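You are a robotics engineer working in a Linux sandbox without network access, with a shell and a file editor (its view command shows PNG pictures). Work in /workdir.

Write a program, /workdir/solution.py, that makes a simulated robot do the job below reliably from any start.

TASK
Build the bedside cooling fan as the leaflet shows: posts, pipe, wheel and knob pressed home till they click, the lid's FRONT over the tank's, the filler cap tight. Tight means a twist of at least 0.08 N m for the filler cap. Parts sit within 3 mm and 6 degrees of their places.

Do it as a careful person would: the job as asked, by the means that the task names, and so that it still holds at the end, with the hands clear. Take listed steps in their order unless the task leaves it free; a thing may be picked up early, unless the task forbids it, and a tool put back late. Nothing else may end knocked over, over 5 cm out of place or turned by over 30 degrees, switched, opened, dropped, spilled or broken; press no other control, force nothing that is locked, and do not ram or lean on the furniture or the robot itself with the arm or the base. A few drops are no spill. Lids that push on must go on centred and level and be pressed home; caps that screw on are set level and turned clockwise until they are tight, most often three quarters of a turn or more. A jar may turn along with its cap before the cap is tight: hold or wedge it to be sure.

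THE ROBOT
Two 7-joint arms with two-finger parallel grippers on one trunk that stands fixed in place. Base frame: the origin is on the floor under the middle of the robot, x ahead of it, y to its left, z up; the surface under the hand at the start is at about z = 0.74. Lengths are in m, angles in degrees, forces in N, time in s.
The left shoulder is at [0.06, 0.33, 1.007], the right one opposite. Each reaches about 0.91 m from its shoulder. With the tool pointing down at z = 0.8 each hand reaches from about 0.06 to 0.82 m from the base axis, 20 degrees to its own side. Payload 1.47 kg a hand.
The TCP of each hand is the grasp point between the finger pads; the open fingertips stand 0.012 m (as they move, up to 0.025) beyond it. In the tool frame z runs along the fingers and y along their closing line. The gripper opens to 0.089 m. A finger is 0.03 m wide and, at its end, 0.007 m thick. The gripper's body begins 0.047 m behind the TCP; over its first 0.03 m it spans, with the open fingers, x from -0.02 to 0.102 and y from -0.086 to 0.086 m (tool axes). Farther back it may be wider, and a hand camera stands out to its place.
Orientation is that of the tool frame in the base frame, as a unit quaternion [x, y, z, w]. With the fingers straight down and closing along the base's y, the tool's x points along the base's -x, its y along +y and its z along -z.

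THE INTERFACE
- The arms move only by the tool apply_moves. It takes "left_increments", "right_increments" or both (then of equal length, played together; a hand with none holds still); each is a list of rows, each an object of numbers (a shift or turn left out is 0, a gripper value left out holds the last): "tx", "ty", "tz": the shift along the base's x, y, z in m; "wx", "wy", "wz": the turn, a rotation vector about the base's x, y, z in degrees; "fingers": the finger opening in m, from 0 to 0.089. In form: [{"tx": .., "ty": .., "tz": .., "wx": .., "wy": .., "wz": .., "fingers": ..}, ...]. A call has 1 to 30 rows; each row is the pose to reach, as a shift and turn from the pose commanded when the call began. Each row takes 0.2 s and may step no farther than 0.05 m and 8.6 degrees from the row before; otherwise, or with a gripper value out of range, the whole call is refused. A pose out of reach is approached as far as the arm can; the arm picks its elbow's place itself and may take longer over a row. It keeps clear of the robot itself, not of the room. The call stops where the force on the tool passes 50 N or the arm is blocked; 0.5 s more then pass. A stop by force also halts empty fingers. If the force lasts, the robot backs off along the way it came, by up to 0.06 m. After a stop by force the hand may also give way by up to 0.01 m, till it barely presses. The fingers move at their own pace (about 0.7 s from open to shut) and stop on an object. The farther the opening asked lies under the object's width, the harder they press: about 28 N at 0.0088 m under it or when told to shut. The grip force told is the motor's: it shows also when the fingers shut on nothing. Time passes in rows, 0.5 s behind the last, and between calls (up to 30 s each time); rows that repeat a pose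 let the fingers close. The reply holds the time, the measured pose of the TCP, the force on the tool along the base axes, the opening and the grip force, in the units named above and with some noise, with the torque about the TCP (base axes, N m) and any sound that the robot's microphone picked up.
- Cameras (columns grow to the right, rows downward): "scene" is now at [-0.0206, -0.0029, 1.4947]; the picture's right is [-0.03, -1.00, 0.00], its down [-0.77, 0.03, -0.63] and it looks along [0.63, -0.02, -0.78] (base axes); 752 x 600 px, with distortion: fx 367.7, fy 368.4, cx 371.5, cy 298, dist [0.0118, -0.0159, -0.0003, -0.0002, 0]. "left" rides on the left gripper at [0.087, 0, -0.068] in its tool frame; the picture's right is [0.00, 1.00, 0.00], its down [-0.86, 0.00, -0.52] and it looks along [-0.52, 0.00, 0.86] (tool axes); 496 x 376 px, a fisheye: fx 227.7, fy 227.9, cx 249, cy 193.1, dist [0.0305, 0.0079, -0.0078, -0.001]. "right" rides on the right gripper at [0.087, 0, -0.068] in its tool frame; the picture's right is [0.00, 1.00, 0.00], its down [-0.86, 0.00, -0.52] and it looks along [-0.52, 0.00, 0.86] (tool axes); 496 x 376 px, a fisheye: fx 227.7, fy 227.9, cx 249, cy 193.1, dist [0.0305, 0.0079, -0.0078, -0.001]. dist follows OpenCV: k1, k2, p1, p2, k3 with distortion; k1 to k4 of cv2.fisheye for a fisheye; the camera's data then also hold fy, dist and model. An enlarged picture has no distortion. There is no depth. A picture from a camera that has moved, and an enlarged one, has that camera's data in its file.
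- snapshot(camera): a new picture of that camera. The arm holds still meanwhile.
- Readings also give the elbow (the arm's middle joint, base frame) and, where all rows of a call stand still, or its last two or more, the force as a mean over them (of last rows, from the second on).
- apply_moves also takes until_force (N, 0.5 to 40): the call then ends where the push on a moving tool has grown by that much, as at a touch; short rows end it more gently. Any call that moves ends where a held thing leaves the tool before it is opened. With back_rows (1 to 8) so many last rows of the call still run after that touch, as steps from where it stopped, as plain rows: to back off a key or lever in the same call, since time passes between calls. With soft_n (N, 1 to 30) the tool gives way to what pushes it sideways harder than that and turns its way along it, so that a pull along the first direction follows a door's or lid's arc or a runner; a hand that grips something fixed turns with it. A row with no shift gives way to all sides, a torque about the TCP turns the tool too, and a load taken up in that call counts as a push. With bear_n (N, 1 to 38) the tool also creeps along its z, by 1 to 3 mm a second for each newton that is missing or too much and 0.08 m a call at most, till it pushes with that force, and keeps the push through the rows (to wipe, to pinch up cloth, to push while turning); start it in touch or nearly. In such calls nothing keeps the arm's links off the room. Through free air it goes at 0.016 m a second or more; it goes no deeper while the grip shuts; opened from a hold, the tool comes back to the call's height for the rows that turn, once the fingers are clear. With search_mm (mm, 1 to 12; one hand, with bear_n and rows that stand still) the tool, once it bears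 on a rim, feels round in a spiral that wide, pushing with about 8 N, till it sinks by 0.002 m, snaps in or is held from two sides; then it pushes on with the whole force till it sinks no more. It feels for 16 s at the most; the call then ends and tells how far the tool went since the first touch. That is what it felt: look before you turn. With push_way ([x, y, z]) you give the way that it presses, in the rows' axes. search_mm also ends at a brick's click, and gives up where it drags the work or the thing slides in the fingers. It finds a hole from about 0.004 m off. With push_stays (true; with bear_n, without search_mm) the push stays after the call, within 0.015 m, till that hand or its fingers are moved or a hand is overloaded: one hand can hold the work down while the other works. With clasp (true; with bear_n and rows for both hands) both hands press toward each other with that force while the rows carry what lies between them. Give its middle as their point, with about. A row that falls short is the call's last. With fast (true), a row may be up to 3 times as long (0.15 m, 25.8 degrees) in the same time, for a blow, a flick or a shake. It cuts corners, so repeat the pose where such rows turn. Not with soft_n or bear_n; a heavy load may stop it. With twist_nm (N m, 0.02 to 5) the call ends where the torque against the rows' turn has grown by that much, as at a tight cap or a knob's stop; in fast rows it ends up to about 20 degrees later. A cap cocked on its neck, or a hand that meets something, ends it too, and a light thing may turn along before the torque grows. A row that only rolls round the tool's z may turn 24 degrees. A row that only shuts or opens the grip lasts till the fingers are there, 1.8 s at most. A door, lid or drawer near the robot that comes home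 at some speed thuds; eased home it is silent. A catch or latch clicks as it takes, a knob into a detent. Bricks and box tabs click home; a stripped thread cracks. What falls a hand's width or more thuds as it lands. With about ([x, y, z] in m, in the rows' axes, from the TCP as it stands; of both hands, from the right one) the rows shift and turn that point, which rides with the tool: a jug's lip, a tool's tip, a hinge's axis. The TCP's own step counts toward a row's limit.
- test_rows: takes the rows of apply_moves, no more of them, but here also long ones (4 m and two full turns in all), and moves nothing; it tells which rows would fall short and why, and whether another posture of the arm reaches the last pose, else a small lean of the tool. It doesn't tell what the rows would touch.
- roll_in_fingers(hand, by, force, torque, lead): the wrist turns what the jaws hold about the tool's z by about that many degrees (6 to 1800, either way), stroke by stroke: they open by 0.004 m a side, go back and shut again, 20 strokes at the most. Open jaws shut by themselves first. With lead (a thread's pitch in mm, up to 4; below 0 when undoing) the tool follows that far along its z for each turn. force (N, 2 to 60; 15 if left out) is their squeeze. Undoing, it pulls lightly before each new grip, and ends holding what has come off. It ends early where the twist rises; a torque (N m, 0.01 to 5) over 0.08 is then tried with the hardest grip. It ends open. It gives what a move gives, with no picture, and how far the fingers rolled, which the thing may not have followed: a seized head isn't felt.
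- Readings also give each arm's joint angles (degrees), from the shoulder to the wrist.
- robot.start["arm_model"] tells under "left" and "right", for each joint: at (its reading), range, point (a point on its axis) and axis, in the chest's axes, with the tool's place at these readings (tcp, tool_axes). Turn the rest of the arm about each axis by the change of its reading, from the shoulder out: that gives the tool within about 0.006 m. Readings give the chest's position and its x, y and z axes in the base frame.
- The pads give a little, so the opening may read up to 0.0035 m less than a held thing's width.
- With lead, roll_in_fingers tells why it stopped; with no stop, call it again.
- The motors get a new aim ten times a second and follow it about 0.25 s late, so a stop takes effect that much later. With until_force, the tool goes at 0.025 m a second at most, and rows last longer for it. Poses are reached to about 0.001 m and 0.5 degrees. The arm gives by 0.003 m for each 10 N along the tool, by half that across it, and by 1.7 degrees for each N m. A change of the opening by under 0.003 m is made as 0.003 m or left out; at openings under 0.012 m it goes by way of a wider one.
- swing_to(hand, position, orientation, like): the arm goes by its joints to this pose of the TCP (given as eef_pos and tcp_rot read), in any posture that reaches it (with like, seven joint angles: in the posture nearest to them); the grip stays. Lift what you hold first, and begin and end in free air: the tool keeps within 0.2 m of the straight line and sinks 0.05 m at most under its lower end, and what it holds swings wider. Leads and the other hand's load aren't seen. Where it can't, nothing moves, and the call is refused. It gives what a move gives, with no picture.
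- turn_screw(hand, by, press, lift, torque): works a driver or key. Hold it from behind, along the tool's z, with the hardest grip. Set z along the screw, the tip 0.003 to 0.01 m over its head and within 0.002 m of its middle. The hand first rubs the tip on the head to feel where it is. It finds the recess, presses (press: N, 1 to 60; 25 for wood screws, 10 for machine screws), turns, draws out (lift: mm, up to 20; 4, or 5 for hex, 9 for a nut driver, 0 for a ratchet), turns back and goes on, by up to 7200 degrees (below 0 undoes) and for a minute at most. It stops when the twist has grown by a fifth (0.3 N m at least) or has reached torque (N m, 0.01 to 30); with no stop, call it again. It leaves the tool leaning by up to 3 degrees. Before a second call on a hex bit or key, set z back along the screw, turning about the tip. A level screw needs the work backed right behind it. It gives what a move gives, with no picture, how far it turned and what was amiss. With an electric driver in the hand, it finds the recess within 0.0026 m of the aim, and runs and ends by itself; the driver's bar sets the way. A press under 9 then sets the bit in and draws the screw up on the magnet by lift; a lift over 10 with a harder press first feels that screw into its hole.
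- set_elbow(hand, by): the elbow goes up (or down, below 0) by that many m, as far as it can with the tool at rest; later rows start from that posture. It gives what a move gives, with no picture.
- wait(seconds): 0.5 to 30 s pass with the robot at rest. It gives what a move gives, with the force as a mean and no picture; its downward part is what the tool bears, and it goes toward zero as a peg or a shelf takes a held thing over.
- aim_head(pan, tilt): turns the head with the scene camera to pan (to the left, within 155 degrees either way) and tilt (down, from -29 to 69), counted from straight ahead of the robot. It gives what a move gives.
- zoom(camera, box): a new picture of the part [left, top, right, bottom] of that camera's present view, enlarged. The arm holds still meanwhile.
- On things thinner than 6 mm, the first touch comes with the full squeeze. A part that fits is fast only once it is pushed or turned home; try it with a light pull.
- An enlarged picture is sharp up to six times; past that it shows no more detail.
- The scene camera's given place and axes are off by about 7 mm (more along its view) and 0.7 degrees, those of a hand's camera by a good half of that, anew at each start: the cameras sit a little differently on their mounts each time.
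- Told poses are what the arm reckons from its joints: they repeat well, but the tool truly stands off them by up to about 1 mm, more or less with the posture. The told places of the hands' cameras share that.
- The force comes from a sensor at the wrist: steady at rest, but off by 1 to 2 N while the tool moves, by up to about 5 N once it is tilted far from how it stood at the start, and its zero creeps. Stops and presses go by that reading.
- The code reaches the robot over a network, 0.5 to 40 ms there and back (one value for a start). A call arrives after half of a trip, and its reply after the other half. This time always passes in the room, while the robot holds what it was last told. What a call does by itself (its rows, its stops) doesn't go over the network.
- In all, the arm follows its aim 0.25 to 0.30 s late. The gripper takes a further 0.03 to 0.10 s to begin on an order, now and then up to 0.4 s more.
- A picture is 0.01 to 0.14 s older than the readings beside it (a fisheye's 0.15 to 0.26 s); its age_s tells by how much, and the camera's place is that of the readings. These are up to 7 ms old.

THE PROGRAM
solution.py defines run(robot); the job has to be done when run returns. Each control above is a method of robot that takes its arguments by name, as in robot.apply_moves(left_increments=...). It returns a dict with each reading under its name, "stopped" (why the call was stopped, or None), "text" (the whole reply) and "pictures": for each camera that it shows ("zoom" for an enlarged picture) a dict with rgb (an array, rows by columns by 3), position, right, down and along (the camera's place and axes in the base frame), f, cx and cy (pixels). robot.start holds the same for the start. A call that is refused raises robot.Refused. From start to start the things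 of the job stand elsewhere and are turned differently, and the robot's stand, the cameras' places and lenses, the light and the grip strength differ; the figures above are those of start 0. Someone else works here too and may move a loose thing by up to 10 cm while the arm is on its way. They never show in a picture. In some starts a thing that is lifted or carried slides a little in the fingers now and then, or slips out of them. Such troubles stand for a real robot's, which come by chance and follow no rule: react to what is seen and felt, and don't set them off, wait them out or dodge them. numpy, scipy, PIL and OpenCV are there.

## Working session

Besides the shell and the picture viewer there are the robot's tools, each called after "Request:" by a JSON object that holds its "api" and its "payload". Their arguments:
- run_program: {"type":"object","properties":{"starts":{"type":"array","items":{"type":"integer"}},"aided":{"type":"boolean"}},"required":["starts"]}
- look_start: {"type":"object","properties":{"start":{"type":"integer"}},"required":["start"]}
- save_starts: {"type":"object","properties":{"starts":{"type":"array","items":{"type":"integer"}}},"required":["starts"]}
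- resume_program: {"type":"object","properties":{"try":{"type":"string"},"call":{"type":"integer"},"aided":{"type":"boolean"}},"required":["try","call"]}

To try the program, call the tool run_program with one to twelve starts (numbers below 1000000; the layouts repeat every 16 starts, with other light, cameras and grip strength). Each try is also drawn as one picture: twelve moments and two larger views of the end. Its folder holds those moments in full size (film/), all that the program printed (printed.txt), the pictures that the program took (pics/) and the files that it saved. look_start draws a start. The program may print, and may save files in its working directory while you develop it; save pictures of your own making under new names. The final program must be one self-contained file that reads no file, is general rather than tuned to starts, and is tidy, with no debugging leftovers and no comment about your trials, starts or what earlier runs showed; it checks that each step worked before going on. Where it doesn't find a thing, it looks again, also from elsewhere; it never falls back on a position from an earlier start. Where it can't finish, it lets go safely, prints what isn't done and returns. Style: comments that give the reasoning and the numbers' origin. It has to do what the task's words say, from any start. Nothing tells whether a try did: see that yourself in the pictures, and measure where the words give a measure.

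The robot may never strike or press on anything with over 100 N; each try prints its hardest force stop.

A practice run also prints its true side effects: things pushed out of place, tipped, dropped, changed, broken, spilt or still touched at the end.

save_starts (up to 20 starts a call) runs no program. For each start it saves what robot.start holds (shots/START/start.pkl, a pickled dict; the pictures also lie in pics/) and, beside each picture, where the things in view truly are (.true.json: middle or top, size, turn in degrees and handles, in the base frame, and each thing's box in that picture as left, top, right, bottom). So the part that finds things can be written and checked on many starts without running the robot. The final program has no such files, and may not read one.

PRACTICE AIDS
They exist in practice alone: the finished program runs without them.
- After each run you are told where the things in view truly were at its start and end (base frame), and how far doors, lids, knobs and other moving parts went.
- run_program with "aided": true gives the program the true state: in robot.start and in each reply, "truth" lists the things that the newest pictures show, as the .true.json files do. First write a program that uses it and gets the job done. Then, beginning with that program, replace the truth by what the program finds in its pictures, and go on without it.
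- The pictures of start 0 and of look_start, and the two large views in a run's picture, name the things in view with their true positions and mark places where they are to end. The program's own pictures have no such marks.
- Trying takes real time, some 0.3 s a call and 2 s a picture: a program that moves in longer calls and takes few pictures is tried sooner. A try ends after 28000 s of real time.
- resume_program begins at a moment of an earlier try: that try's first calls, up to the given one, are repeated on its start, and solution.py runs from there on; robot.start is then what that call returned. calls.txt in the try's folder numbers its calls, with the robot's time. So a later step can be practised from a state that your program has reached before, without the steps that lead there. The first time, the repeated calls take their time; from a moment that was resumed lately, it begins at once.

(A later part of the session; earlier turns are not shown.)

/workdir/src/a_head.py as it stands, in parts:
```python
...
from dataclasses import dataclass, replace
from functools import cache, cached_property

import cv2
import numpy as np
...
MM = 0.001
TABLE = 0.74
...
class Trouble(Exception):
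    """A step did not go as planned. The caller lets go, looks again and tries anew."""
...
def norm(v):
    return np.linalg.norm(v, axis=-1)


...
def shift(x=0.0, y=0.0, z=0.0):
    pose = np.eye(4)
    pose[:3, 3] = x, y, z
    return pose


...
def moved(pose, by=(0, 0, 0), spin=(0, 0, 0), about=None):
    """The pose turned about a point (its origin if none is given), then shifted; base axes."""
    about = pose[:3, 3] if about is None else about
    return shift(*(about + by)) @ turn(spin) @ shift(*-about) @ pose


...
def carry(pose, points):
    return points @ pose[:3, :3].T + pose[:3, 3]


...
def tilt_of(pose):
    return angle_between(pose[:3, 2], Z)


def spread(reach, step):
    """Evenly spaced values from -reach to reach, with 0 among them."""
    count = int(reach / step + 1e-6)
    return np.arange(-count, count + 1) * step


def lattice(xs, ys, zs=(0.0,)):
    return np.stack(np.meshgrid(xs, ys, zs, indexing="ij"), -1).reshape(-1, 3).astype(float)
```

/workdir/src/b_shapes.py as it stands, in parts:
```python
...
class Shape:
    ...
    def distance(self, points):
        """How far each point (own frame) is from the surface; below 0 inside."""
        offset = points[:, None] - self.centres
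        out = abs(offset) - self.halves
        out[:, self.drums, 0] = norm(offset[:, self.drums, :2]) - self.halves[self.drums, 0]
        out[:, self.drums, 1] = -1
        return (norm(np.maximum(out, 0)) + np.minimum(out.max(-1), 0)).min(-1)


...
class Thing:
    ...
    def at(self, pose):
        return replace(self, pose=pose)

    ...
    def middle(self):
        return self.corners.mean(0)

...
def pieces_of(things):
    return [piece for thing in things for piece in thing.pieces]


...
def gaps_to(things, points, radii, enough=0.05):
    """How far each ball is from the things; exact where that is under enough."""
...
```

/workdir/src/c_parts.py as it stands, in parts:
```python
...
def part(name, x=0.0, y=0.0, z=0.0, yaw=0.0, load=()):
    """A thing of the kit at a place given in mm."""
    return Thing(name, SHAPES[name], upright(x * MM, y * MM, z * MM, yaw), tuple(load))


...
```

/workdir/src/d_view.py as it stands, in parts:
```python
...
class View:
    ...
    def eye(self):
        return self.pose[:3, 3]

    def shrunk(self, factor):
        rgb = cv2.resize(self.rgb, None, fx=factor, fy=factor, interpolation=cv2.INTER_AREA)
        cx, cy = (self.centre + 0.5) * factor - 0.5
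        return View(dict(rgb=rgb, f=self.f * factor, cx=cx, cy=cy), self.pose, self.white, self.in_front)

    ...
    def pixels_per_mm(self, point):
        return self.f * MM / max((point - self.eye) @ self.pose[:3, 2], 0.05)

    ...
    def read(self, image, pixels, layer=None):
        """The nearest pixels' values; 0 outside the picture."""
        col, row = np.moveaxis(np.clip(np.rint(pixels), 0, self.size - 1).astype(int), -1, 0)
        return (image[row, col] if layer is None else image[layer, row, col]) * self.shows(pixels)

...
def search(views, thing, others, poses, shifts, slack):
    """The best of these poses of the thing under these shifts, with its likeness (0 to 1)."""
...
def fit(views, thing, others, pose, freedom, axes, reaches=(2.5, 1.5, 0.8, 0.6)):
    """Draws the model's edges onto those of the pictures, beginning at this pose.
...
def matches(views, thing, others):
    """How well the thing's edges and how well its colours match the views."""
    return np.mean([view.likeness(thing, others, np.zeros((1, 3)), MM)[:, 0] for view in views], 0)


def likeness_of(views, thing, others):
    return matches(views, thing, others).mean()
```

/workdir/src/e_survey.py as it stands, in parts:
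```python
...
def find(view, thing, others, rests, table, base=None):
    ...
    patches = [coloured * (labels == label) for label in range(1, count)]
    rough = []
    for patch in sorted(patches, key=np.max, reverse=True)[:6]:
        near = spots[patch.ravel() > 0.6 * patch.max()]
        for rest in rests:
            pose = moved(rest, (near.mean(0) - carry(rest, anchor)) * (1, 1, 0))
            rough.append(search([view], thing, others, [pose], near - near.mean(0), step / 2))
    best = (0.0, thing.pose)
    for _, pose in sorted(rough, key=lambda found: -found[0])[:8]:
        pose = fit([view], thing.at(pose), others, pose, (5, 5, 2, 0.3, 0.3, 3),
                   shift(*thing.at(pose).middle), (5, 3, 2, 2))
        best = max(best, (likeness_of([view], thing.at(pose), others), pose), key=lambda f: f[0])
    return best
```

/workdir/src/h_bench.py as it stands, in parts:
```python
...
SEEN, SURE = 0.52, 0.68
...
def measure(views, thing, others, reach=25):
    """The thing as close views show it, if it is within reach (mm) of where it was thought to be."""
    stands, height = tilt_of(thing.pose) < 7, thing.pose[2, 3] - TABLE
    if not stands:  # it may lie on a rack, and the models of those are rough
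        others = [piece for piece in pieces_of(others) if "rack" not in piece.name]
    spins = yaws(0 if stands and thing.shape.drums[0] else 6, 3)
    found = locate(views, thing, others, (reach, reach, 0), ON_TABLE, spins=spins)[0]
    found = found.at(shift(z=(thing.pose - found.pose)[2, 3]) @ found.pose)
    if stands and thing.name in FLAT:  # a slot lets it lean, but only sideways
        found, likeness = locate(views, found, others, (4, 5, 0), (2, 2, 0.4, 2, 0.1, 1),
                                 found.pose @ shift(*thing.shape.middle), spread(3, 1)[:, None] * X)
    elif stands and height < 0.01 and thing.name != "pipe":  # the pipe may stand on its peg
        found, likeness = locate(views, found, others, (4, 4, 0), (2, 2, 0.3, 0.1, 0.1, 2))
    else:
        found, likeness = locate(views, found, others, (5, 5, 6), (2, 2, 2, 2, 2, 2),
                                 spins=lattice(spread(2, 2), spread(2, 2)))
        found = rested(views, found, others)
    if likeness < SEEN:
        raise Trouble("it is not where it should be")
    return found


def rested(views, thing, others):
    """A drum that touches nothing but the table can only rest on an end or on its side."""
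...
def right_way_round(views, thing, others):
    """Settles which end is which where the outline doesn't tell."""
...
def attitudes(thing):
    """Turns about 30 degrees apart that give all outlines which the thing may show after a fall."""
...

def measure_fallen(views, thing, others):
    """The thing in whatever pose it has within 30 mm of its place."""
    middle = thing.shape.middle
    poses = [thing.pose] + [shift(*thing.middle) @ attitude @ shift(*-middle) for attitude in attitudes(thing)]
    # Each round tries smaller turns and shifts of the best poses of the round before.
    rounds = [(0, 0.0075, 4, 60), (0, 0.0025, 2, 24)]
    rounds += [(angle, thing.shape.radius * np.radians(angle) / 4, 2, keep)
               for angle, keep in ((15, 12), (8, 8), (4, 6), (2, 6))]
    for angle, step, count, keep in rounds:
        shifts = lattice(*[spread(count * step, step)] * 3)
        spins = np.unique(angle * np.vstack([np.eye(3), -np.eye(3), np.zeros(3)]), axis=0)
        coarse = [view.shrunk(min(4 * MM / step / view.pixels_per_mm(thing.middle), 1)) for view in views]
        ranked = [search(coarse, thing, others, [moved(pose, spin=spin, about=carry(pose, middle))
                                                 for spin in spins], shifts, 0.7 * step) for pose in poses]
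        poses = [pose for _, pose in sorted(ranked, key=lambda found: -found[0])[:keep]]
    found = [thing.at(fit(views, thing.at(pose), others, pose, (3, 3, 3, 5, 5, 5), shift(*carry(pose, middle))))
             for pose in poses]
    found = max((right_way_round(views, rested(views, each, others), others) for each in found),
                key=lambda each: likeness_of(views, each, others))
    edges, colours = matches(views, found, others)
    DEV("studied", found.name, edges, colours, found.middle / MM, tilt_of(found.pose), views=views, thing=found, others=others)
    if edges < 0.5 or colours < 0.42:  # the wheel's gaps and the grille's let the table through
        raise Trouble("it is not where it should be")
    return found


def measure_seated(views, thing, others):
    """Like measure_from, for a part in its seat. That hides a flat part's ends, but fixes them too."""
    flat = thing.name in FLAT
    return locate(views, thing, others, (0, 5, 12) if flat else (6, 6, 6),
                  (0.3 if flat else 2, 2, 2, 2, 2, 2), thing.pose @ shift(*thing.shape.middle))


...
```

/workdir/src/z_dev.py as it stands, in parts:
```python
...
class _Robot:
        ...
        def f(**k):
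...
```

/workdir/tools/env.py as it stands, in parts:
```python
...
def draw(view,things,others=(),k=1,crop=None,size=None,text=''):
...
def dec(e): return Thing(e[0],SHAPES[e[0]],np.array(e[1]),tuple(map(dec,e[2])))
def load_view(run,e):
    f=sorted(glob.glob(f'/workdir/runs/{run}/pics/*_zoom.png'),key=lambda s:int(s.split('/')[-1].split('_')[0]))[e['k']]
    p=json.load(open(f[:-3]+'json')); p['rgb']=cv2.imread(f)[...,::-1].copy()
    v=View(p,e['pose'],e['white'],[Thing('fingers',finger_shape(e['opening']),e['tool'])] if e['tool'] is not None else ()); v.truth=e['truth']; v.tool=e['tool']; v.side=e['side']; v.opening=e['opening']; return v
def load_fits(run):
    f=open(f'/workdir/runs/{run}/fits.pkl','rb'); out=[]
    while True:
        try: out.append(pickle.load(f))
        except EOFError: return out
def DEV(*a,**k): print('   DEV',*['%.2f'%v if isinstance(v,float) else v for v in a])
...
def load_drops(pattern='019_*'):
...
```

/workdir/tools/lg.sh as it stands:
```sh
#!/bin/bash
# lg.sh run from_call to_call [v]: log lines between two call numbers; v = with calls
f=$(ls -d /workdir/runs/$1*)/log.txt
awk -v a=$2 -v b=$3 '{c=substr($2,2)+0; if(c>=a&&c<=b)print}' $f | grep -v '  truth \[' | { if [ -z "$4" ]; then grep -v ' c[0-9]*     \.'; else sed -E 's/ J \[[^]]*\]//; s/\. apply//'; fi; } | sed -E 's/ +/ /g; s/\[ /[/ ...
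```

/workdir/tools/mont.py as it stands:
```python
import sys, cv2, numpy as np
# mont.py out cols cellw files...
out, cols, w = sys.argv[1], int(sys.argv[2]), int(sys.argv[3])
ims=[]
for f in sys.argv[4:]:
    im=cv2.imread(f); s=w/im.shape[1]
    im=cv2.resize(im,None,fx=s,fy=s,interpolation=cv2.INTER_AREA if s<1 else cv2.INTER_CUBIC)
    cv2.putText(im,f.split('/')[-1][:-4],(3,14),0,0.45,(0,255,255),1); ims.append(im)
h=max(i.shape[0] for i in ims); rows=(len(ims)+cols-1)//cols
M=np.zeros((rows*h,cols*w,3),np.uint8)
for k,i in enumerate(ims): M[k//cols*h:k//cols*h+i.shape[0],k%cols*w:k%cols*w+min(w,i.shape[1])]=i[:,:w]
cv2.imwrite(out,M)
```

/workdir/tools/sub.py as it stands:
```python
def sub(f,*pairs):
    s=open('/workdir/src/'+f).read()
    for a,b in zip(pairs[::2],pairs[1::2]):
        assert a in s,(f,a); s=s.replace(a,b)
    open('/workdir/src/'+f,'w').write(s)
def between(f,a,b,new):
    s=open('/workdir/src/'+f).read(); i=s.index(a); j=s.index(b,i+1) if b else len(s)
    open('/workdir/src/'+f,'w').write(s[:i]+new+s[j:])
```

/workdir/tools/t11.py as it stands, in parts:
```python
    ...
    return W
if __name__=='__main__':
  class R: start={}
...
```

```bash
cd /workdir; python3 tools/mont.py tmp/a.png 1 1100 runs/020_start81/v079_motor_study.jpg $(ls runs/020_start89/*study.jpg | head -1) $(ls runs/020_start82/*pump_study.jpg | head -1); cat > tools/ev.sh <<'E'
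#!/bin/bash
# ev.sh RUN_startN from_step to_step: events only
grep -E "STEP|!!!|take |feel |let_go|studied|stopover|END|draw_tank|push_home|put_down|Error" /workdir/runs/$1/log.txt | sed -E 's/ +/ /g; s/\[ /[/g; s/ \]/]/g' | awk -v a=$2 -v b=${3:-$2} '/STEP/{s=$5+0} {if(s>=a&&s<=b)print}' | cut -d' ' -f2- | sed -E 's/^[0-9.]+ c/c/; s/foot in seat //; s/!!! TROUBLE/!/' | cut -c1-110 | tr '\n' '|'; echo
E
chmod +x tools/ev.sh; tools/ev.sh 020_start89 0 | cut -c1-1200; echo; tools/ev.sh 020_start88 5 | cut -c1-2500; echo;  tools/ev.sh 020_start85 3 | cut -c1-1500; echo; tools/ev.sh 020_start80 5 | cut -c1-1500
```

```text
c0 !!! will drop ['wheel', 'basket', 'cap', 'knob']|c0 === STEP 0 basket real 0|c50 take basket left merit 1.83 lean 10.00 [-3.75 0. 52.27]|c58 !!! injected drop [443.71 -104.6 823.]|c58 ! (practice drop)|c75 #43 studied basket 0.80 0.92 [443.81 -54.94 757.03] 90.00|c75 stopover -inf 0 -inf 1.83 1.83|c75 ! no grip suits both its place and its seat|c92 #64 studied basket 0.79 0.92 [443.83 -55.01 757.01] 90.00|c92 draw_tank_near|c102 take tank right merit 0.55 lean 5.00 [75.5 -1.67 52.07]|c108 let_go tank |c116 stopover -inf 0 -inf 1.93 1.93|c116 ! no grip suits both its place and its seat|c129 #115 studied basket 0.80 0.92 [443.67 -54.92 757.05] 90.00|c129 draw_tank_near|c139 take tank left merit 0.61 lean 0.00 [-75.5 -0. 51.1]|c145 let_go tank |c153 stopover -inf 0 -inf 1.94 1.94|c153 ! no grip suits both its place and its seat|c166 #166 studied basket 0.80 0.92 [443.81 -54.95 756.98] 89.99|c166 draw_tank_near|c172 stopover -inf 0 -inf 1.94 1.94|c172 ! no grip suits both its place and its seat|c185 #201 studied basket 0.80 0.92 [443.76 -54.8 757.06] 90.00|c185 draw_tank_near|c191 stopover -inf 0 -inf 1.94 1.94|c191 ! no grip suits both its place and its seat|c204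 #236 studied baske

c238 === STEP 5 wheel real 824|c244 take wheel right merit 1.80 lean 15.00 [-3.76 0. 67.04]|c251 !!! injected drop [708.59 -155.66 887.94]|c251 ! (practice drop)|c267 #82 studied wheel 0.32 0.32 [673.89 -118.98 722.98] 106.76|c267 ! it is not where it should be|c283 #84 studied wheel 0.46 0.50 [683.38 -2.58 786.3] 81.04|c283 ! it is not where it should be|c296 #86 studied wheel 0.51 0.33 [705.15 -7.09 879.84] 80.88|c296 ! it is not where it should be|c308 #93 studied wheel 0.29 0.38 [757.17 683.93 769.02] 90.00|c308 ! it is not where it should be|c322 #100 studied wheel 0.31 0.40 [387.28 -114.49 768.93] 90.00|c322 ! it is not where it should be|c332 #102 studied wheel 0.44 0.98 [590.22 -324.71 756.17] 89.28|c332 ! it is not where it should be|c342 #104 studied wheel 0.47 0.50 [690.39 -3.38 796.67] 77.27|c342 ! it is not where it should be|c354 #106 studied wheel 0.49 0.96 [663.25 -329.83 780.1] 89.63|c354 ! it is not where it should be|c366 #108 studied wheel 0.49 0.97 [658.59 -336.72 788.99] 59.47|c366 ! it is not where it should be|c378 #115 studied wheel 0.23 0.15 [659.74 119.07 769.] 90.00|c378 ! it is not where it should be|c390 #117 studied wheel 0.42 0.39 [704.98 12.59 875.4] 67.25|c390 ! it is not where it should be|c400 #119 studied wheel 0.38 0.40 [636.28 141.53 816.83] 101.56|c400 ! it is not where it should be|c410 #121 studied wheel 0.45 0.52 [689.51 0.43 793.02] 87.73|c410 ! it is not where it should be|c425 #123 studied wheel 0.49 0.83 [676.89 -262.93 749.14] 80.34|c425 ! it is not where it should be|c437 #125 studied wheel 0.48 0.83 [575.04 -387.71 737.58] 80.81|c437 ! it is not where it should be|c449 #132 studied wheel 0.30 0.44 [388.5 -210.75 768.97] 90.01|c449 ! it is not where it should be|c459 #134 studied wheel 0.51 0.91 [684.07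 -378.78 740.09] 98.36|c459 stopover -inf 0 -inf 1.80 1.80|c459 ! no grip suits both its place and its seat|c474 #145 studied wheel 0.48 0.93 [683.41 -378.03 739.28] 99.48|c474 ! it is not where it should be|c489 #147 studied wheel 0.48 0.45 [670.25 -5.51 785.66] 67.31|c489 ! it is not where it should be|c502 #149 studied wheel 0.48 0.35 [706.6 -7.75 879.86] 79.98|c502 ! it is not where it should be|c514 #156 studied wheel 0.27 0.40 [752.01 684.42 769.] 90.00|c514 ! it is not where it should be|c528 #158 studied wheel 0.46 0.93 [685.13 -376.62 743.18] 92.24|c528 ! it is not where it should be|c538 #160 studied wheel 0.55 0.80 [885.15 -188.65 747.81] 90.56|c538 draw_tank_near|c548 take tank right merit 0.53 lea

c160 === STEP 3 motor real 505|c163 take motor right merit 1.81 lean 15.00 [-5.46 0. 50.38]|c170 !!! injected drop [667.61 -96.66 835.71]|c170 ! (practice drop)|c186 #73 studied motor 0.79 0.86 [679.37 -93.36 753.89] 179.90|c186 stopover -inf 0 -inf 2.00 2.00|c186 ! no grip suits both its place and its seat|c203 #86 studied motor 0.78 0.86 [679.2 -93.75 753.83] 179.86|c203 draw_tank_near|c213 take tank right merit 0.61 lean -0.00 [75.5 -0. 51.1]|c220 let_go tank |c228 stopover -inf 0 -inf 1.97 2.00|c228 ! no grip suits both its place and its seat|c241 #128 studied motor 0.74 0.70 [679.57 -93.86 766.78] 0.00|c241 draw_tank_near|c251 take motor right merit 1.94 lean 5.00 [-1.66 0. 48.96]|c272 feel 0 [0. 0. 0.] high 1.38|c272 let_go motor [0.15 0.2 1.38] |

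c289 === STEP 5 wheel real 1025|c295 take wheel right merit 1.89 lean 10.00 [-2.35 0. 66.31]|c302 !!! injected drop [627.34 -21.68 915.26]|c302 ! (practice drop)|c308 ! the left hand has nowhere to look from|c318 #89 studied wheel 0.46 0.72 [637.81 -24.61 831.9] 96.15|c318 ! it is not where it should be|c334 #91 studied wheel 0.75 0.57 [637.83 -49.51 805.71] 82.86|c340 ! it is not where it should be|c357 #104 studied wheel 0.72 0.83 [638.01 -50.18 805.55] 84.81|c357 stopover 1.75 40 1.66 1.91 1.91|c363 ! it is not where it should be|c379 #117 studied wheel 0.71 0.81 [636.81 -48.67 806.93] 81.54|c385 take wheel right merit 1.09 lean 60.00 [-15.1 0. 61.72]|c407 feel 0 [0. 0. 0.] high 2.17|c412 let_go wheel [-0.17 -0.17 -4.58] |c417 push_home right 0.90|c425 push_home high 1.48|
```

View /workdir/tmp/a.png

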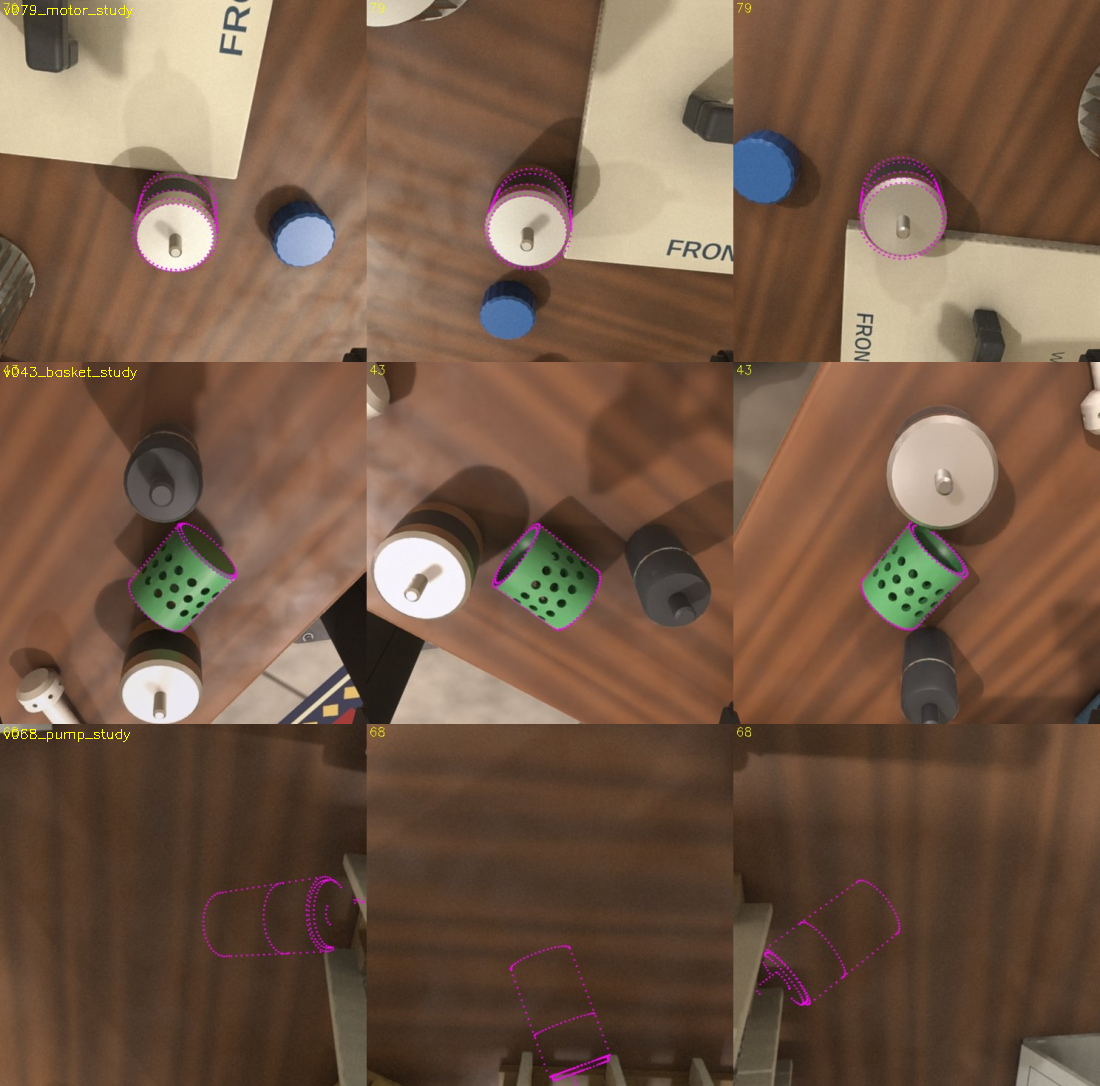

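```bash
cd /workdir && for s in 83 84 86; do grep -B3 'TROUBLE it has slipped' runs/020_start$s/log.txt | sed -E 's/ J \[[^]]*\]//; s/ +/ /g' | cut -c1-150; done; tools/ev.sh 020_start84 9 10 | cut -c1-900; tools/ev.sh 020_start82 1 | cut -c1-700; tools/ev.sh 020_start87 1 | cut -c1-700; grep -A14 'STEP 10' runs/020_start84/log.txt | grep -v '  \. ' | cut -c1-170
```

```text
 170.3 c82 . apply l 1 [441.4 -93.3 802.5] F [-0.3, -0.8, 0.2] T [0.12, -0.07, -0.01] w 40.60 
 171.3 c83 . apply l 1 [441.5 -93.2 802.4] F [-0.4, -0.6, 0.3] T [0.12, -0.11, 0.0] w 26.20 
 173.2 c84 . apply l 5 [441.1 -93.1 842.6] F [-0.1, -0.5, 0.5] T [0.06, -0.01, 0.0] w 0.00 in row 5 (left hand): the held thing left the tool 
 173.2 c84 !!! TROUBLE it has slipped out of the fingers
--
1299.9 c638 . apply l 5 [449.3 480.4 923.7] F [-0.4, -0.1, 0.3] T [0.0, -0.08, -0.01] w 19.80 
1299.9 c638 deliver
1303.7 c639 . apply l 22 [ 575.7 324.6 1057.5] F [0.3, 0.0, 1.0] T [-0.01, 0.02, -0.01] w 0.00 in row 16 (left hand): the held thing left the tool {'h
1303.7 c639 !!! TROUBLE it has slipped out of the fingers
 953.4 c491 . apply l 5 [496.1 282.9 924.7] F [-0.4, 0.6, 0.5] T [-0.07, -0.03, 0.01] w 20.00 
 953.4 c491 deliver
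 954.9 c492 . apply l 18 [ 496. 282.8 1039.1] F [-0.3, 0.8, 1.1] T [-0.09, -0.02, 0.0] w 0.00 in row 5 (left hand): the held thing left the tool 
 954.9 c492 !!! TROUBLE it has slipped out of the fingers
 640.0 c289 . apply r 5 [ 585.7 -153.9 823.3] F [-0.3, 0.2, -1.1] T [0.01, -0.04, -0.03] w 57.10 
 640.0 c289 put_down
 645.9 c290 . apply r 19 [496.9 -55.5 853.2] F [-0.6, -0.1, -0.8] T [0.01, -0.07, 0.01] w 14.30 in row 19 (right hand): the held thing left the tool 
 645.9 c290 !!! TROUBLE it has slipped out of the fingers
c480 === STEP 9 post real 1357|c483 take post left merit 1.67 lean 10.00 [1.71 0. 136.97]|c492 ! it has slipped out of the fingers|c507 #157 studied post 0.72 0.82 [509.23 330.59 817.69] 0.17|c510 take post left merit 1.67 lean 10.00 [1.71 0. 136.97]|c533 feel 0 [0. 0. 0.] high 1.44|c538 let_go post [-0.38 1.97 0.22] snap|c540 === STEP 10 post real 1559|c543 ! it is not where it should be|c552 ! it is not where it should be|c561 ! it is not where it should be|c570 ! it is not where it should be|c579 ! it is not where it should be|c588 ! it is not where it should be|c597 ! it is not where it should be|c606 ! it is not where it should be|c615 ! it is not where it should be|c624 ! it is not where it should be|c626 END real 1820|
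c120 === STEP 1 pump real 561|c123 take pump left merit 1.86 lean 10.00 [-3.47 0. 63.7]|c130 !!! injected drop [723.63 120.78 822.79]|c130 ! (practice drop)|c146 #68 studied pump 0.39 0.01 [764.92 318.32 755.42] 59.70|c146 ! it is not where it should be|c156 #70 studied pump 0.52 0.66 [714.17 81.93 752.38] 163.58|c156 stopover -inf 0 -inf 1.86 1.86|c156 ! no grip suits both its place and its seat|c173 #84 studied pump 0.34 0.06 [764.02 319.11 788.09] 113.92|c173 ! it is not where it should be|c183 #86 studied pump 0.51 0.84 [678.82 96.86 760.32] 152.81|c183 draw_tank_near|c193 take tank left merit 0.40 lean 15.00 [75.5 -5.49 53.48]|c202 let_go tank |c210 stopover -inf 0 -inf 1.88 1.88|c210 !
c76 === STEP 1 pump real 317|c83 take pump left merit 1.89 lean 5.00 [-1.65 0. 62.89]|c93 !!! injected drop [635.43 -5.48 822.74]|c93 ! (practice drop)|c110 #44 studied pump 0.55 0.83 [620.77 -22.12 766.29] 142.30|c110 stopover -inf 0 -inf 1.89 1.89|c110 ! no grip suits both its place and its seat|c127 #59 studied pump 0.57 0.99 [617.59 -22.99 763.21] 150.64|c127 draw_tank_near|c137 take tank right merit 0.61 lean -0.00 [75.5 -0. 51.1]|c143 let_go tank |c151 END real 980|
1057.8 c540 === STEP 10 post real 1559
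1063.6 c543   locate#164 post rack (28, 28, 0) L 0.47 [0.54 0.39] d [-0.53  0.31  0.12] [ 0.02 -0.08  0.06] at [515.94 355.15 740.11] 1.1s
1063.6 c543   locate#165 post (14, 14, 0) L 0.19 [0.38 0.  ] d [-2.76 -2.4  -0.01] [-0.    0.02 -0.16] at [505.96 328.8  747.99] 0.4s
1063.6 c543   locate#166 post (4, 4, 0) L 0.19 [0.38 0.  ] d [-0.05 -0.12 -0.  ] [0.  0.  0.1] at [505.9  328.68 748.  ] 0.2s
1063.6 c543 !!! TROUBLE it is not where it should be
1063.6 c543 back_off
1065.7 c544 survey
1071.0 c549   locate#167 leaflet (12, 12, 0) L 0.84 [0.86 0.82] d [ 0.29 -0.04  0.02] [ 0.    0.   -0.27] at [841.09  -1.3  740.28] 0.4s
1071.0 c549   locate#168 tank (12, 12, 0) L 0.80 [0.78 0.81] d [-1.02 -2.92  0.83] [-0.11  0.12 -0.59] at [533.13  85.62 740.93] 0.5s
1071.0 c549   locate#169 lid (12, 12, 0) L 0.78 [0.79 0.78] d [ 0.43 -0.05  0.21] [-0.04 -0.11  0.14] at [ 711.71 -248.85  740.21] 0.0s
1071.0 c549   locate#170 post rack (12, 12, 0) L 0.61 [0.63 0.59] d [-0.23  1.62  0.31] [-0.05  0.05  0.5 ] at [515.76 356.68 740.33] 0.1s
```

```bash
cd /workdir && tools/lg.sh 020_start84 480 512 | grep -E 'post|!!!' | cut -c1-160; python3 tools/mont.py tmp/a.png 1 1100 runs/020_start84/v157_post_study.jpg runs/020_start82/v070_pump_study.jpg runs/020_start87/v044_pump_study.jpg runs/020_start80/v104_wheel_study.jpg; tools/lg.sh 020_start80 334 364 | grep -E 'wheel|!!!' | cut -c1-160
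```

```text
 937.2 c480 === STEP 9 post real 1357
 941.9 c483 locate#146 post rack (28, 28, 0) L 0.68 [0.76 0.59] d [2.89 -0.1 0.14] [0.05 -0.13 -0.43] at [516.34 355.04 740.14] 1.2s
 941.9 c483 locate#147 post (14, 14, 0) L 0.75 [0.76 0.74] d [-0.25 -0.14 0.1] [0.02 -0.04 0.18] at [494.47 283.12 748.1] 0.5s
 941.9 c483 locate#148 post (4, 4, 0) L 0.75 [0.76 0.74] d [-0.02 0. 0.02] [0. -0.01 0.05] at [494.46 283.13 748.02] 0.4s
 941.9 c483 take post left merit 1.67 lean 10.00 [1.71 0. 136.97]
 954.9 c492 !!! TROUBLE it has slipped out of the fingers
 961.9 c498 locate#152 post rack (12, 12, 0) L 0.81 [0.78 0.83] d [-1. 1.47 0.41] [-0.02 0.03 0.57] at [515.43 356.46 740.41] 0.2s
 980.0 c507 locate#156 post rack (12, 12, 0) L 0.67 [0.72 0.65] d [0. -0.29 0.39] [0.06 -0.02 0.] at [516.37 354.81 740.38] 1.3s
 980.0 c507 #157 studied post 0.72 0.82 [509.23 330.59 817.69] 0.17
 980.0 c507 confirm post [307.6 134.39 -13.28] [-0.15 0.08 -7.76]
1014.5 c510 locate#158 post (12, 12, 0) L 0.83 [0.79 0.88] d [-0.53 -0.07 0.01] [-0. -0. -0.06] at [508.85 330.38 748.7] 0.7s
1014.5 c510 locate#159 post (4, 4, 0) L 0.83 [0.79 0.88] d [-0. -0. 0.] [-0. -0. -0.03] at [508.85 330.37 748.69] 0.2s
1014.5 c510 take post left merit 1.67 lean 10.00 [1.71 0. 136.97]
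 733.4 c334 #91 studied wheel 0.75 0.57 [637.83 -49.51 805.71] 82.86
 733.4 c334 confirm wheel [-56.37 -23.8 -36.05] [65.98 -53.3 37.82]
 770.7 c340 locate#92 wheel (25, 25, 0) L 0.51 [0.73 0.32] d [-0.59 0.02 -0.11] [-0.02 -0.04 0.33] at [608.08 -38.26 801.67] 1.6s
 770.7 c340 locate#93 wheel (5, 5, 6) L 0.51 [0.73 0.32] d [-0.05 0.04 -0.17] [-0.12 -0.39 -0.23] at [608.1 -38.1 801.41] 6.1s
 770.7 c340 !!! TROUBLE it is not where it should be
 783.7 c347 locate#102 wheel (12, 12, 0) L 0.70 [0.75 0.64] d [0.6 0.16 -0.03] [0.01 0.02 0.17] at [609.29 -38.05 801.78] 0.2s
 803.8 c357 #104 studied wheel 0.72 0.83 [638.01 -50.18 805.55] 84.81
 803.8 c357 confirm wheel [-24.04 57.03 -36.21] [-12.13 -84.1 -10.76]
 843.0 c363 locate#105 wheel (25, 25, 0) L 0.52 [0.72 0.39] d [-2.02 1.31 0.05] [-0.06 -0.16 0.18] at [606.57 -37.99 802.65] 1.6s
 843.0 c363 locate#106 wheel (5, 5, 6) L 0.52 [0.75 0.33] d [0.78 -0.45 -0.78] [-0.98 -2.87 -0.73] at [607.68 -38.13 800.26] 3.8s
 843.0 c363 !!! TROUBLE it is not where it should be
```

View /workdir/tmp/a.png

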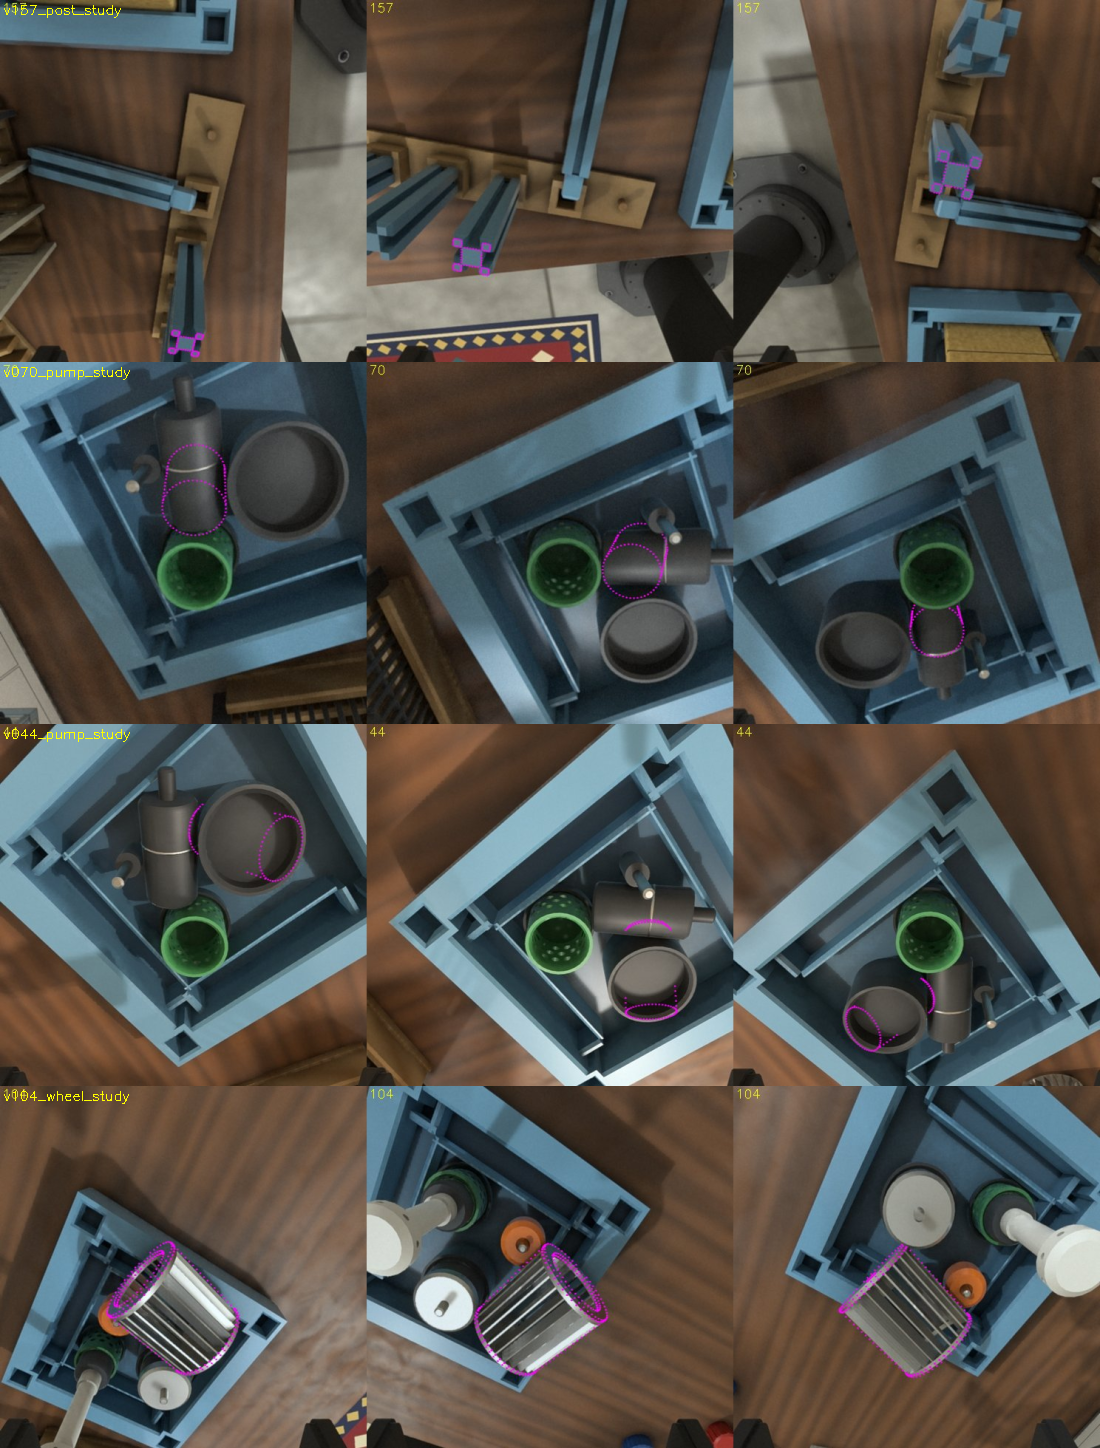

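```bash
cd /workdir
python3 - <<'E'
import sys; sys.path.insert(0,'tools')
from sub import *
sub('b_shapes.py','''        out[:, self.drums, 0] = norm(offset[:, self.drums, :2]) - self.halves[self.drums, 0]
        out[:, self.drums, 1] = -1
''','''        radii, bores = norm(offset[:, self.drums, :2]), self.bores[self.drums]
        out[:, self.drums, 0] = radii - self.halves[self.drums, 0]
        out[:, self.drums, 1] = np.where(bores, bores - radii, -1)
''')
between('h_bench.py','def measure_fallen(','def measure_seated(','''def possible(thing, others, shifts, slack):
    """Which shifts leave the thing above the table, and its core outside the others and its twins."""
    points = carry(thing.pose, thing.shape.edges[:, :3])
    core = (points[::len(points) // 30] + thing.middle) / 2
    twins = [piece for piece in pieces_of(others) if piece.name == thing.name]
    return ((points[:, 2].min() + shifts[:, 2] > TABLE - slack)
            & ((gaps_to(others, core + shifts[:, None], 0, 0) < 0).mean(1) < 0.35)
            & (gaps_to(twins, thing.middle + shifts, 0) > 0.008))


def measure_fallen(views, thing, others):
    """The thing in whatever pose it has within 30 mm of its place."""
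    found = [thing] + [thing.at(shift(*thing.middle) @ attitude @ shift(*-thing.shape.middle))
                       for attitude in attitudes(thing)]
    # Each round tries smaller turns and shifts of the best poses of the round before.
    rounds = [(0, 0.0075, 4, 60), (0, 0.0025, 2, 24)]
    rounds += [(angle, thing.shape.radius * np.radians(angle) / 4, 2, keep)
               for angle, keep in ((15, 12), (8, 8), (4, 6), (2, 6))]
    for angle, step, count, keep in rounds:
        shifts, ranked = lattice(*[spread(count * step, step)] * 3), []
        coarse = [view.shrunk(min(4 * MM / step / view.pixels_per_mm(thing.middle), 1)) for view in views]
        for each in found:
            tries = [(0, each.pose)]
            for spin in np.unique(angle * np.vstack([np.eye(3), -np.eye(3), np.zeros(3)]), axis=0):
                pose = moved(each.pose, spin=spin, about=each.middle)
                free = possible(thing.at(pose), others, shifts, step + 3 * MM)
                if free.any():
                    tries.append(search(coarse, thing, others, [pose], shifts[free], 0.7 * step))
            ranked.append(max(tries, key=itemgetter(0)))
        found = [thing.at(pose) for _, pose in sorted(ranked, key=itemgetter(0))[-keep:]]
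    found = [each.at(fit(views, each, others, each.pose, (3, 3, 3, 5, 5, 5), shift(*each.middle)))
             for each in found]
    found = max((right_way_round(views, rested(views, each, others), others) for each in found),
                key=lambda each: likeness_of(views, each, others))
    edges, colours = matches(views, found, others)
    DEV("studied", found.name, edges, colours, found.middle / MM, tilt_of(found.pose), views=views, thing=found, others=others)
    if edges < 0.5 or colours < 0.42:  # the wheel's gaps and the grille's let the table through
        raise Trouble("it is not where it should be")
    return found


''')
sub('a_head.py','from functools import cache, cached_property\n','from functools import cache, cached_property\nfrom operator import itemgetter\n')
sub('e_survey.py','sorted(rough, key=lambda found: -found[0])[:8]','sorted(rough, key=itemgetter(0))[-8:]','key=lambda f: f[0])','key=itemgetter(0))')
sub('h_bench.py','''        found = rested(views, found, others)
    if likeness < SEEN:
''','''        found = rested(views, found, others)
    if likeness < SEEN and matches(views, found, others)[0] < SURE:  # metal mirrors other colours
''')
E
cat tools/t18.py | head -40; ls tmp/*.pkl
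```

```text
exec(open('/workdir/tools/env.py').read())
from multiprocessing import Pool
cv2.setNumThreads(1)
names=sys.argv[1].split(',')
D=[r for r in load_drops() if (r['name'] in names or r['tag'] in names) and r['views']]
def one(r):
    rng=np.random.default_rng(len(r['tag'])+int(r['tag'][:2])); t0=time.time()
    views=[load_view(r['run'],e) for e in r['views']]; others=[dec(o) for o in r['others']]; th=dec(r['lost'])
    th=th.at(shift(*(r['spot']+rng.uniform(-.012,.012,3)-th.middle))@th.pose)
    F=measure_fallen(views,th,others)
    return [f.pose for f in F],time.time()-t0
with Pool(2) as p: R=p.map(one,D,1)
try: old=pickle.load(open('/workdir/tmp/fallen.pkl','rb'))
except Exception: old={}
old.update({r['tag']:x for r,x in zip(D,R)}); pickle.dump(old,open('/workdir/tmp/fallen.pkl','wb'))
tmp/cal10.pkl
tmp/cal10b.pkl
tmp/cal7.pkl
tmp/fallen.pkl
tmp/found17.pkl
tmp/found18.pkl
tmp/found19.pkl
tmp/found20.pkl
tmp/found21.pkl
tmp/found23.pkl
tmp/found24.pkl
tmp/found25.pkl
tmp/found28.pkl
tmp/found29.pkl
tmp/found30.pkl
```

```bash
cd /workdir && cat > tools/t23.py <<'E'
"""measure_fallen on the drop dataset (019) and on logged studies; saves tmp/fallen2.pkl"""
exec(open('/workdir/tools/env.py').read())
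from multiprocessing import Pool
cv2.setNumThreads(1)
LAST=[]
def DEV(*a,**k): LAST[:]=[a,k]
def cases():
    C=[]
    for r in load_drops():
        if r['views']:
            rng=np.random.default_rng(len(r['tag'])+int(r['tag'][:2])); th=dec(r['lost'])
            C.append(dict(tag=r['tag'],name=r['name'],run=r['run'],views=r['views'],others=r['others'],pose=shift(*(r['spot']+rng.uniform(-.012,.012,3)-th.middle))@th.pose,true=r['true'],table=r['table']))
    for s,ns in ((80,(89,91,104)),(81,(79,)),(82,(68,70,86)),(84,(157,)),(85,(73,)),(87,(44,59)),(88,(84,86,106,123,134,160)),(89,(43,))):
        run='020_start%d'%s
        for e in load_fits(run):
            if e['n'] in ns: C.append(dict(tag='%d#%d%s'%(s,e['n'],e['thing'][0]),name=e['thing'][0],run=run,views=e['views'],others=e['others'],pose=e['result'],true=[],table=None))
    return C
def one(r):
    views=[load_view(r['run'],e) for e in r['views']]; others=[dec(o) for o in r['others']]; t0=time.time(); ok=True
    try: measure_fallen(views,part(r['name']).at(r['pose']),pieces_of(others))
    except Trouble: ok=False
    f=LAST[1]['thing']; t=r['true'][0] if r['true'] else None
    cv2.imwrite('/workdir/tmp/f_%s.jpg'%r['tag'].replace('#','_'),np.hstack([draw(v,[f],others,text=r['tag'])[:490] for v in views]))
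    print('%s %s e%.2f c%.2f z%.0f t%.0f'%(r['tag'],'' if ok else 'REJ',*LAST[0][2:4],f.middle[2]/MM,tilt_of(f.pose))+(' (d%.0f t%d)'%(norm(f.middle-t['centre'])/MM,t['tilt']) if t else ''),end=' | ',flush=True)
    return r['tag'],(ok,f.pose)
if __name__=='__main__':
    names=sys.argv[1].split(',')
    with Pool(2) as p: R=dict(p.map(one,sorted([c for c in cases() if c['name'] in names or c['tag'] in names],key=lambda c:c['name']),1))
    try: old=pickle.load(open('/workdir/tmp/fallen2.pkl','rb'))
    except Exception: old={}
    old.update(R); pickle.dump(old,open('/workdir/tmp/fallen2.pkl','wb'))
E
export OMP_NUM_THREADS=1; time python3 tools/t23.py motor,pump,wheel,post,basket
```

```text
17basket  e0.73 c0.94 z758 t180 (d0 t180) | 20basket  e0.78 c0.85 z758 t0 (d1 t0) | 21basket  e0.73 c0.91 z758 t180 (d1 t180) | 23basket  e0.76 c0.95 z758 t0 (d1 t0) | 24basket  e0.76 c0.92 z757 t90 (d1 t90) | 28basket  e0.82 c0.91 z759 t0 (d1 t0) | 89#43basket  e0.80 c0.92 z757 t90 | 28motor  e0.65 c0.83 z790 t90 (d2 t90) | 81#79motor  e0.76 c0.70 z770 t3 | 85#73motor  e0.77 c0.86 z769 t0 | 17post REJ e0.34 c0.45 z785 t57 | 18post  e0.64 c0.79 z795 t0 | 20post REJ e0.47 c0.40 z790 t53 | 21post  e0.70 c0.88 z753 t90 | 23post REJ e0.50 c0.94 z799 t88 | 24post REJ e0.49 c0.41 z790 t63 | 25post  e0.80 c0.93 z750 t90 | 28post  e0.51 c0.87 z932 t159 | 84#157post  e0.54 c0.58 z821 t17 | 17pump REJ e0.62 c0.41 z765 t91 (d60 t90) | 18pump  e0.61 c0.79 z753 t90 (d1 t90) | 20pump  e0.63 c0.82 z753 t90 (d1 t90) | 21pump  e0.67 c0.67 z753 t90 (d1 t90) | 23pump  e0.65 c0.66 z771 t1 (d1 t0) | 24pump  e0.71 c0.91 z771 t0 (d0 t0) | 25pump  e0.66 c0.64 z754 t90 (d1 t90) | 82#68pump REJ e0.48 c0.17 z770 t30 | 82#70pump  e0.54 c0.62 z767 t85 | 82#86pump  e0.61 c0.73 z768 t75 | 87#44pump  e0.67 c0.75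 z769 t80 | 87#59pump REJ e0.41 c0.97 z776 t31 | 20wheel  e0.74 c0.65 z778 t107 (d2 t107) | 23wheel  e0.80 c0.60 z772 t0 (d1 t0) | 24wheel  e0.80 c0.63 z813 t0 (d2 t0) | 25wheel  e0.80 c0.51 z769 t90 (d1 t90) | 28wheel  e0.84 c0.72 z772 t0 (d1 t0) | 80#89wheel  e0.74 c0.79 z806 t93 | 80#91wheel  e0.74 c0.72 z806 t80 | 80#104wheel  e0.72 c0.80 z806 t82 | 88#84wheel  e0.52 c0.48 z804 t61 | 88#86wheel REJ e0.48 c0.43 z834 t75 | 88#106wheel REJ e0.48 c0.97 z790 t97 | 88#123wheel REJ e0.44 c0.94 z773 t74 | 88#134wheel REJ e0.43 c0.85 z765 t88 | 88#160wheel REJ e0.48 c0.73 z764 t90 | 
real	7m59.208s
user	15m42.248s
sys	0m1.240s
```

```bash
cd /workdir; python3 tools/mont.py tmp/a.png 2 750 tmp/f_{17post,18post,20post,23post,24post,28post,84_157post,17pump,82_70pump,88_84wheel}.jpg
```

```text
(no output)
```

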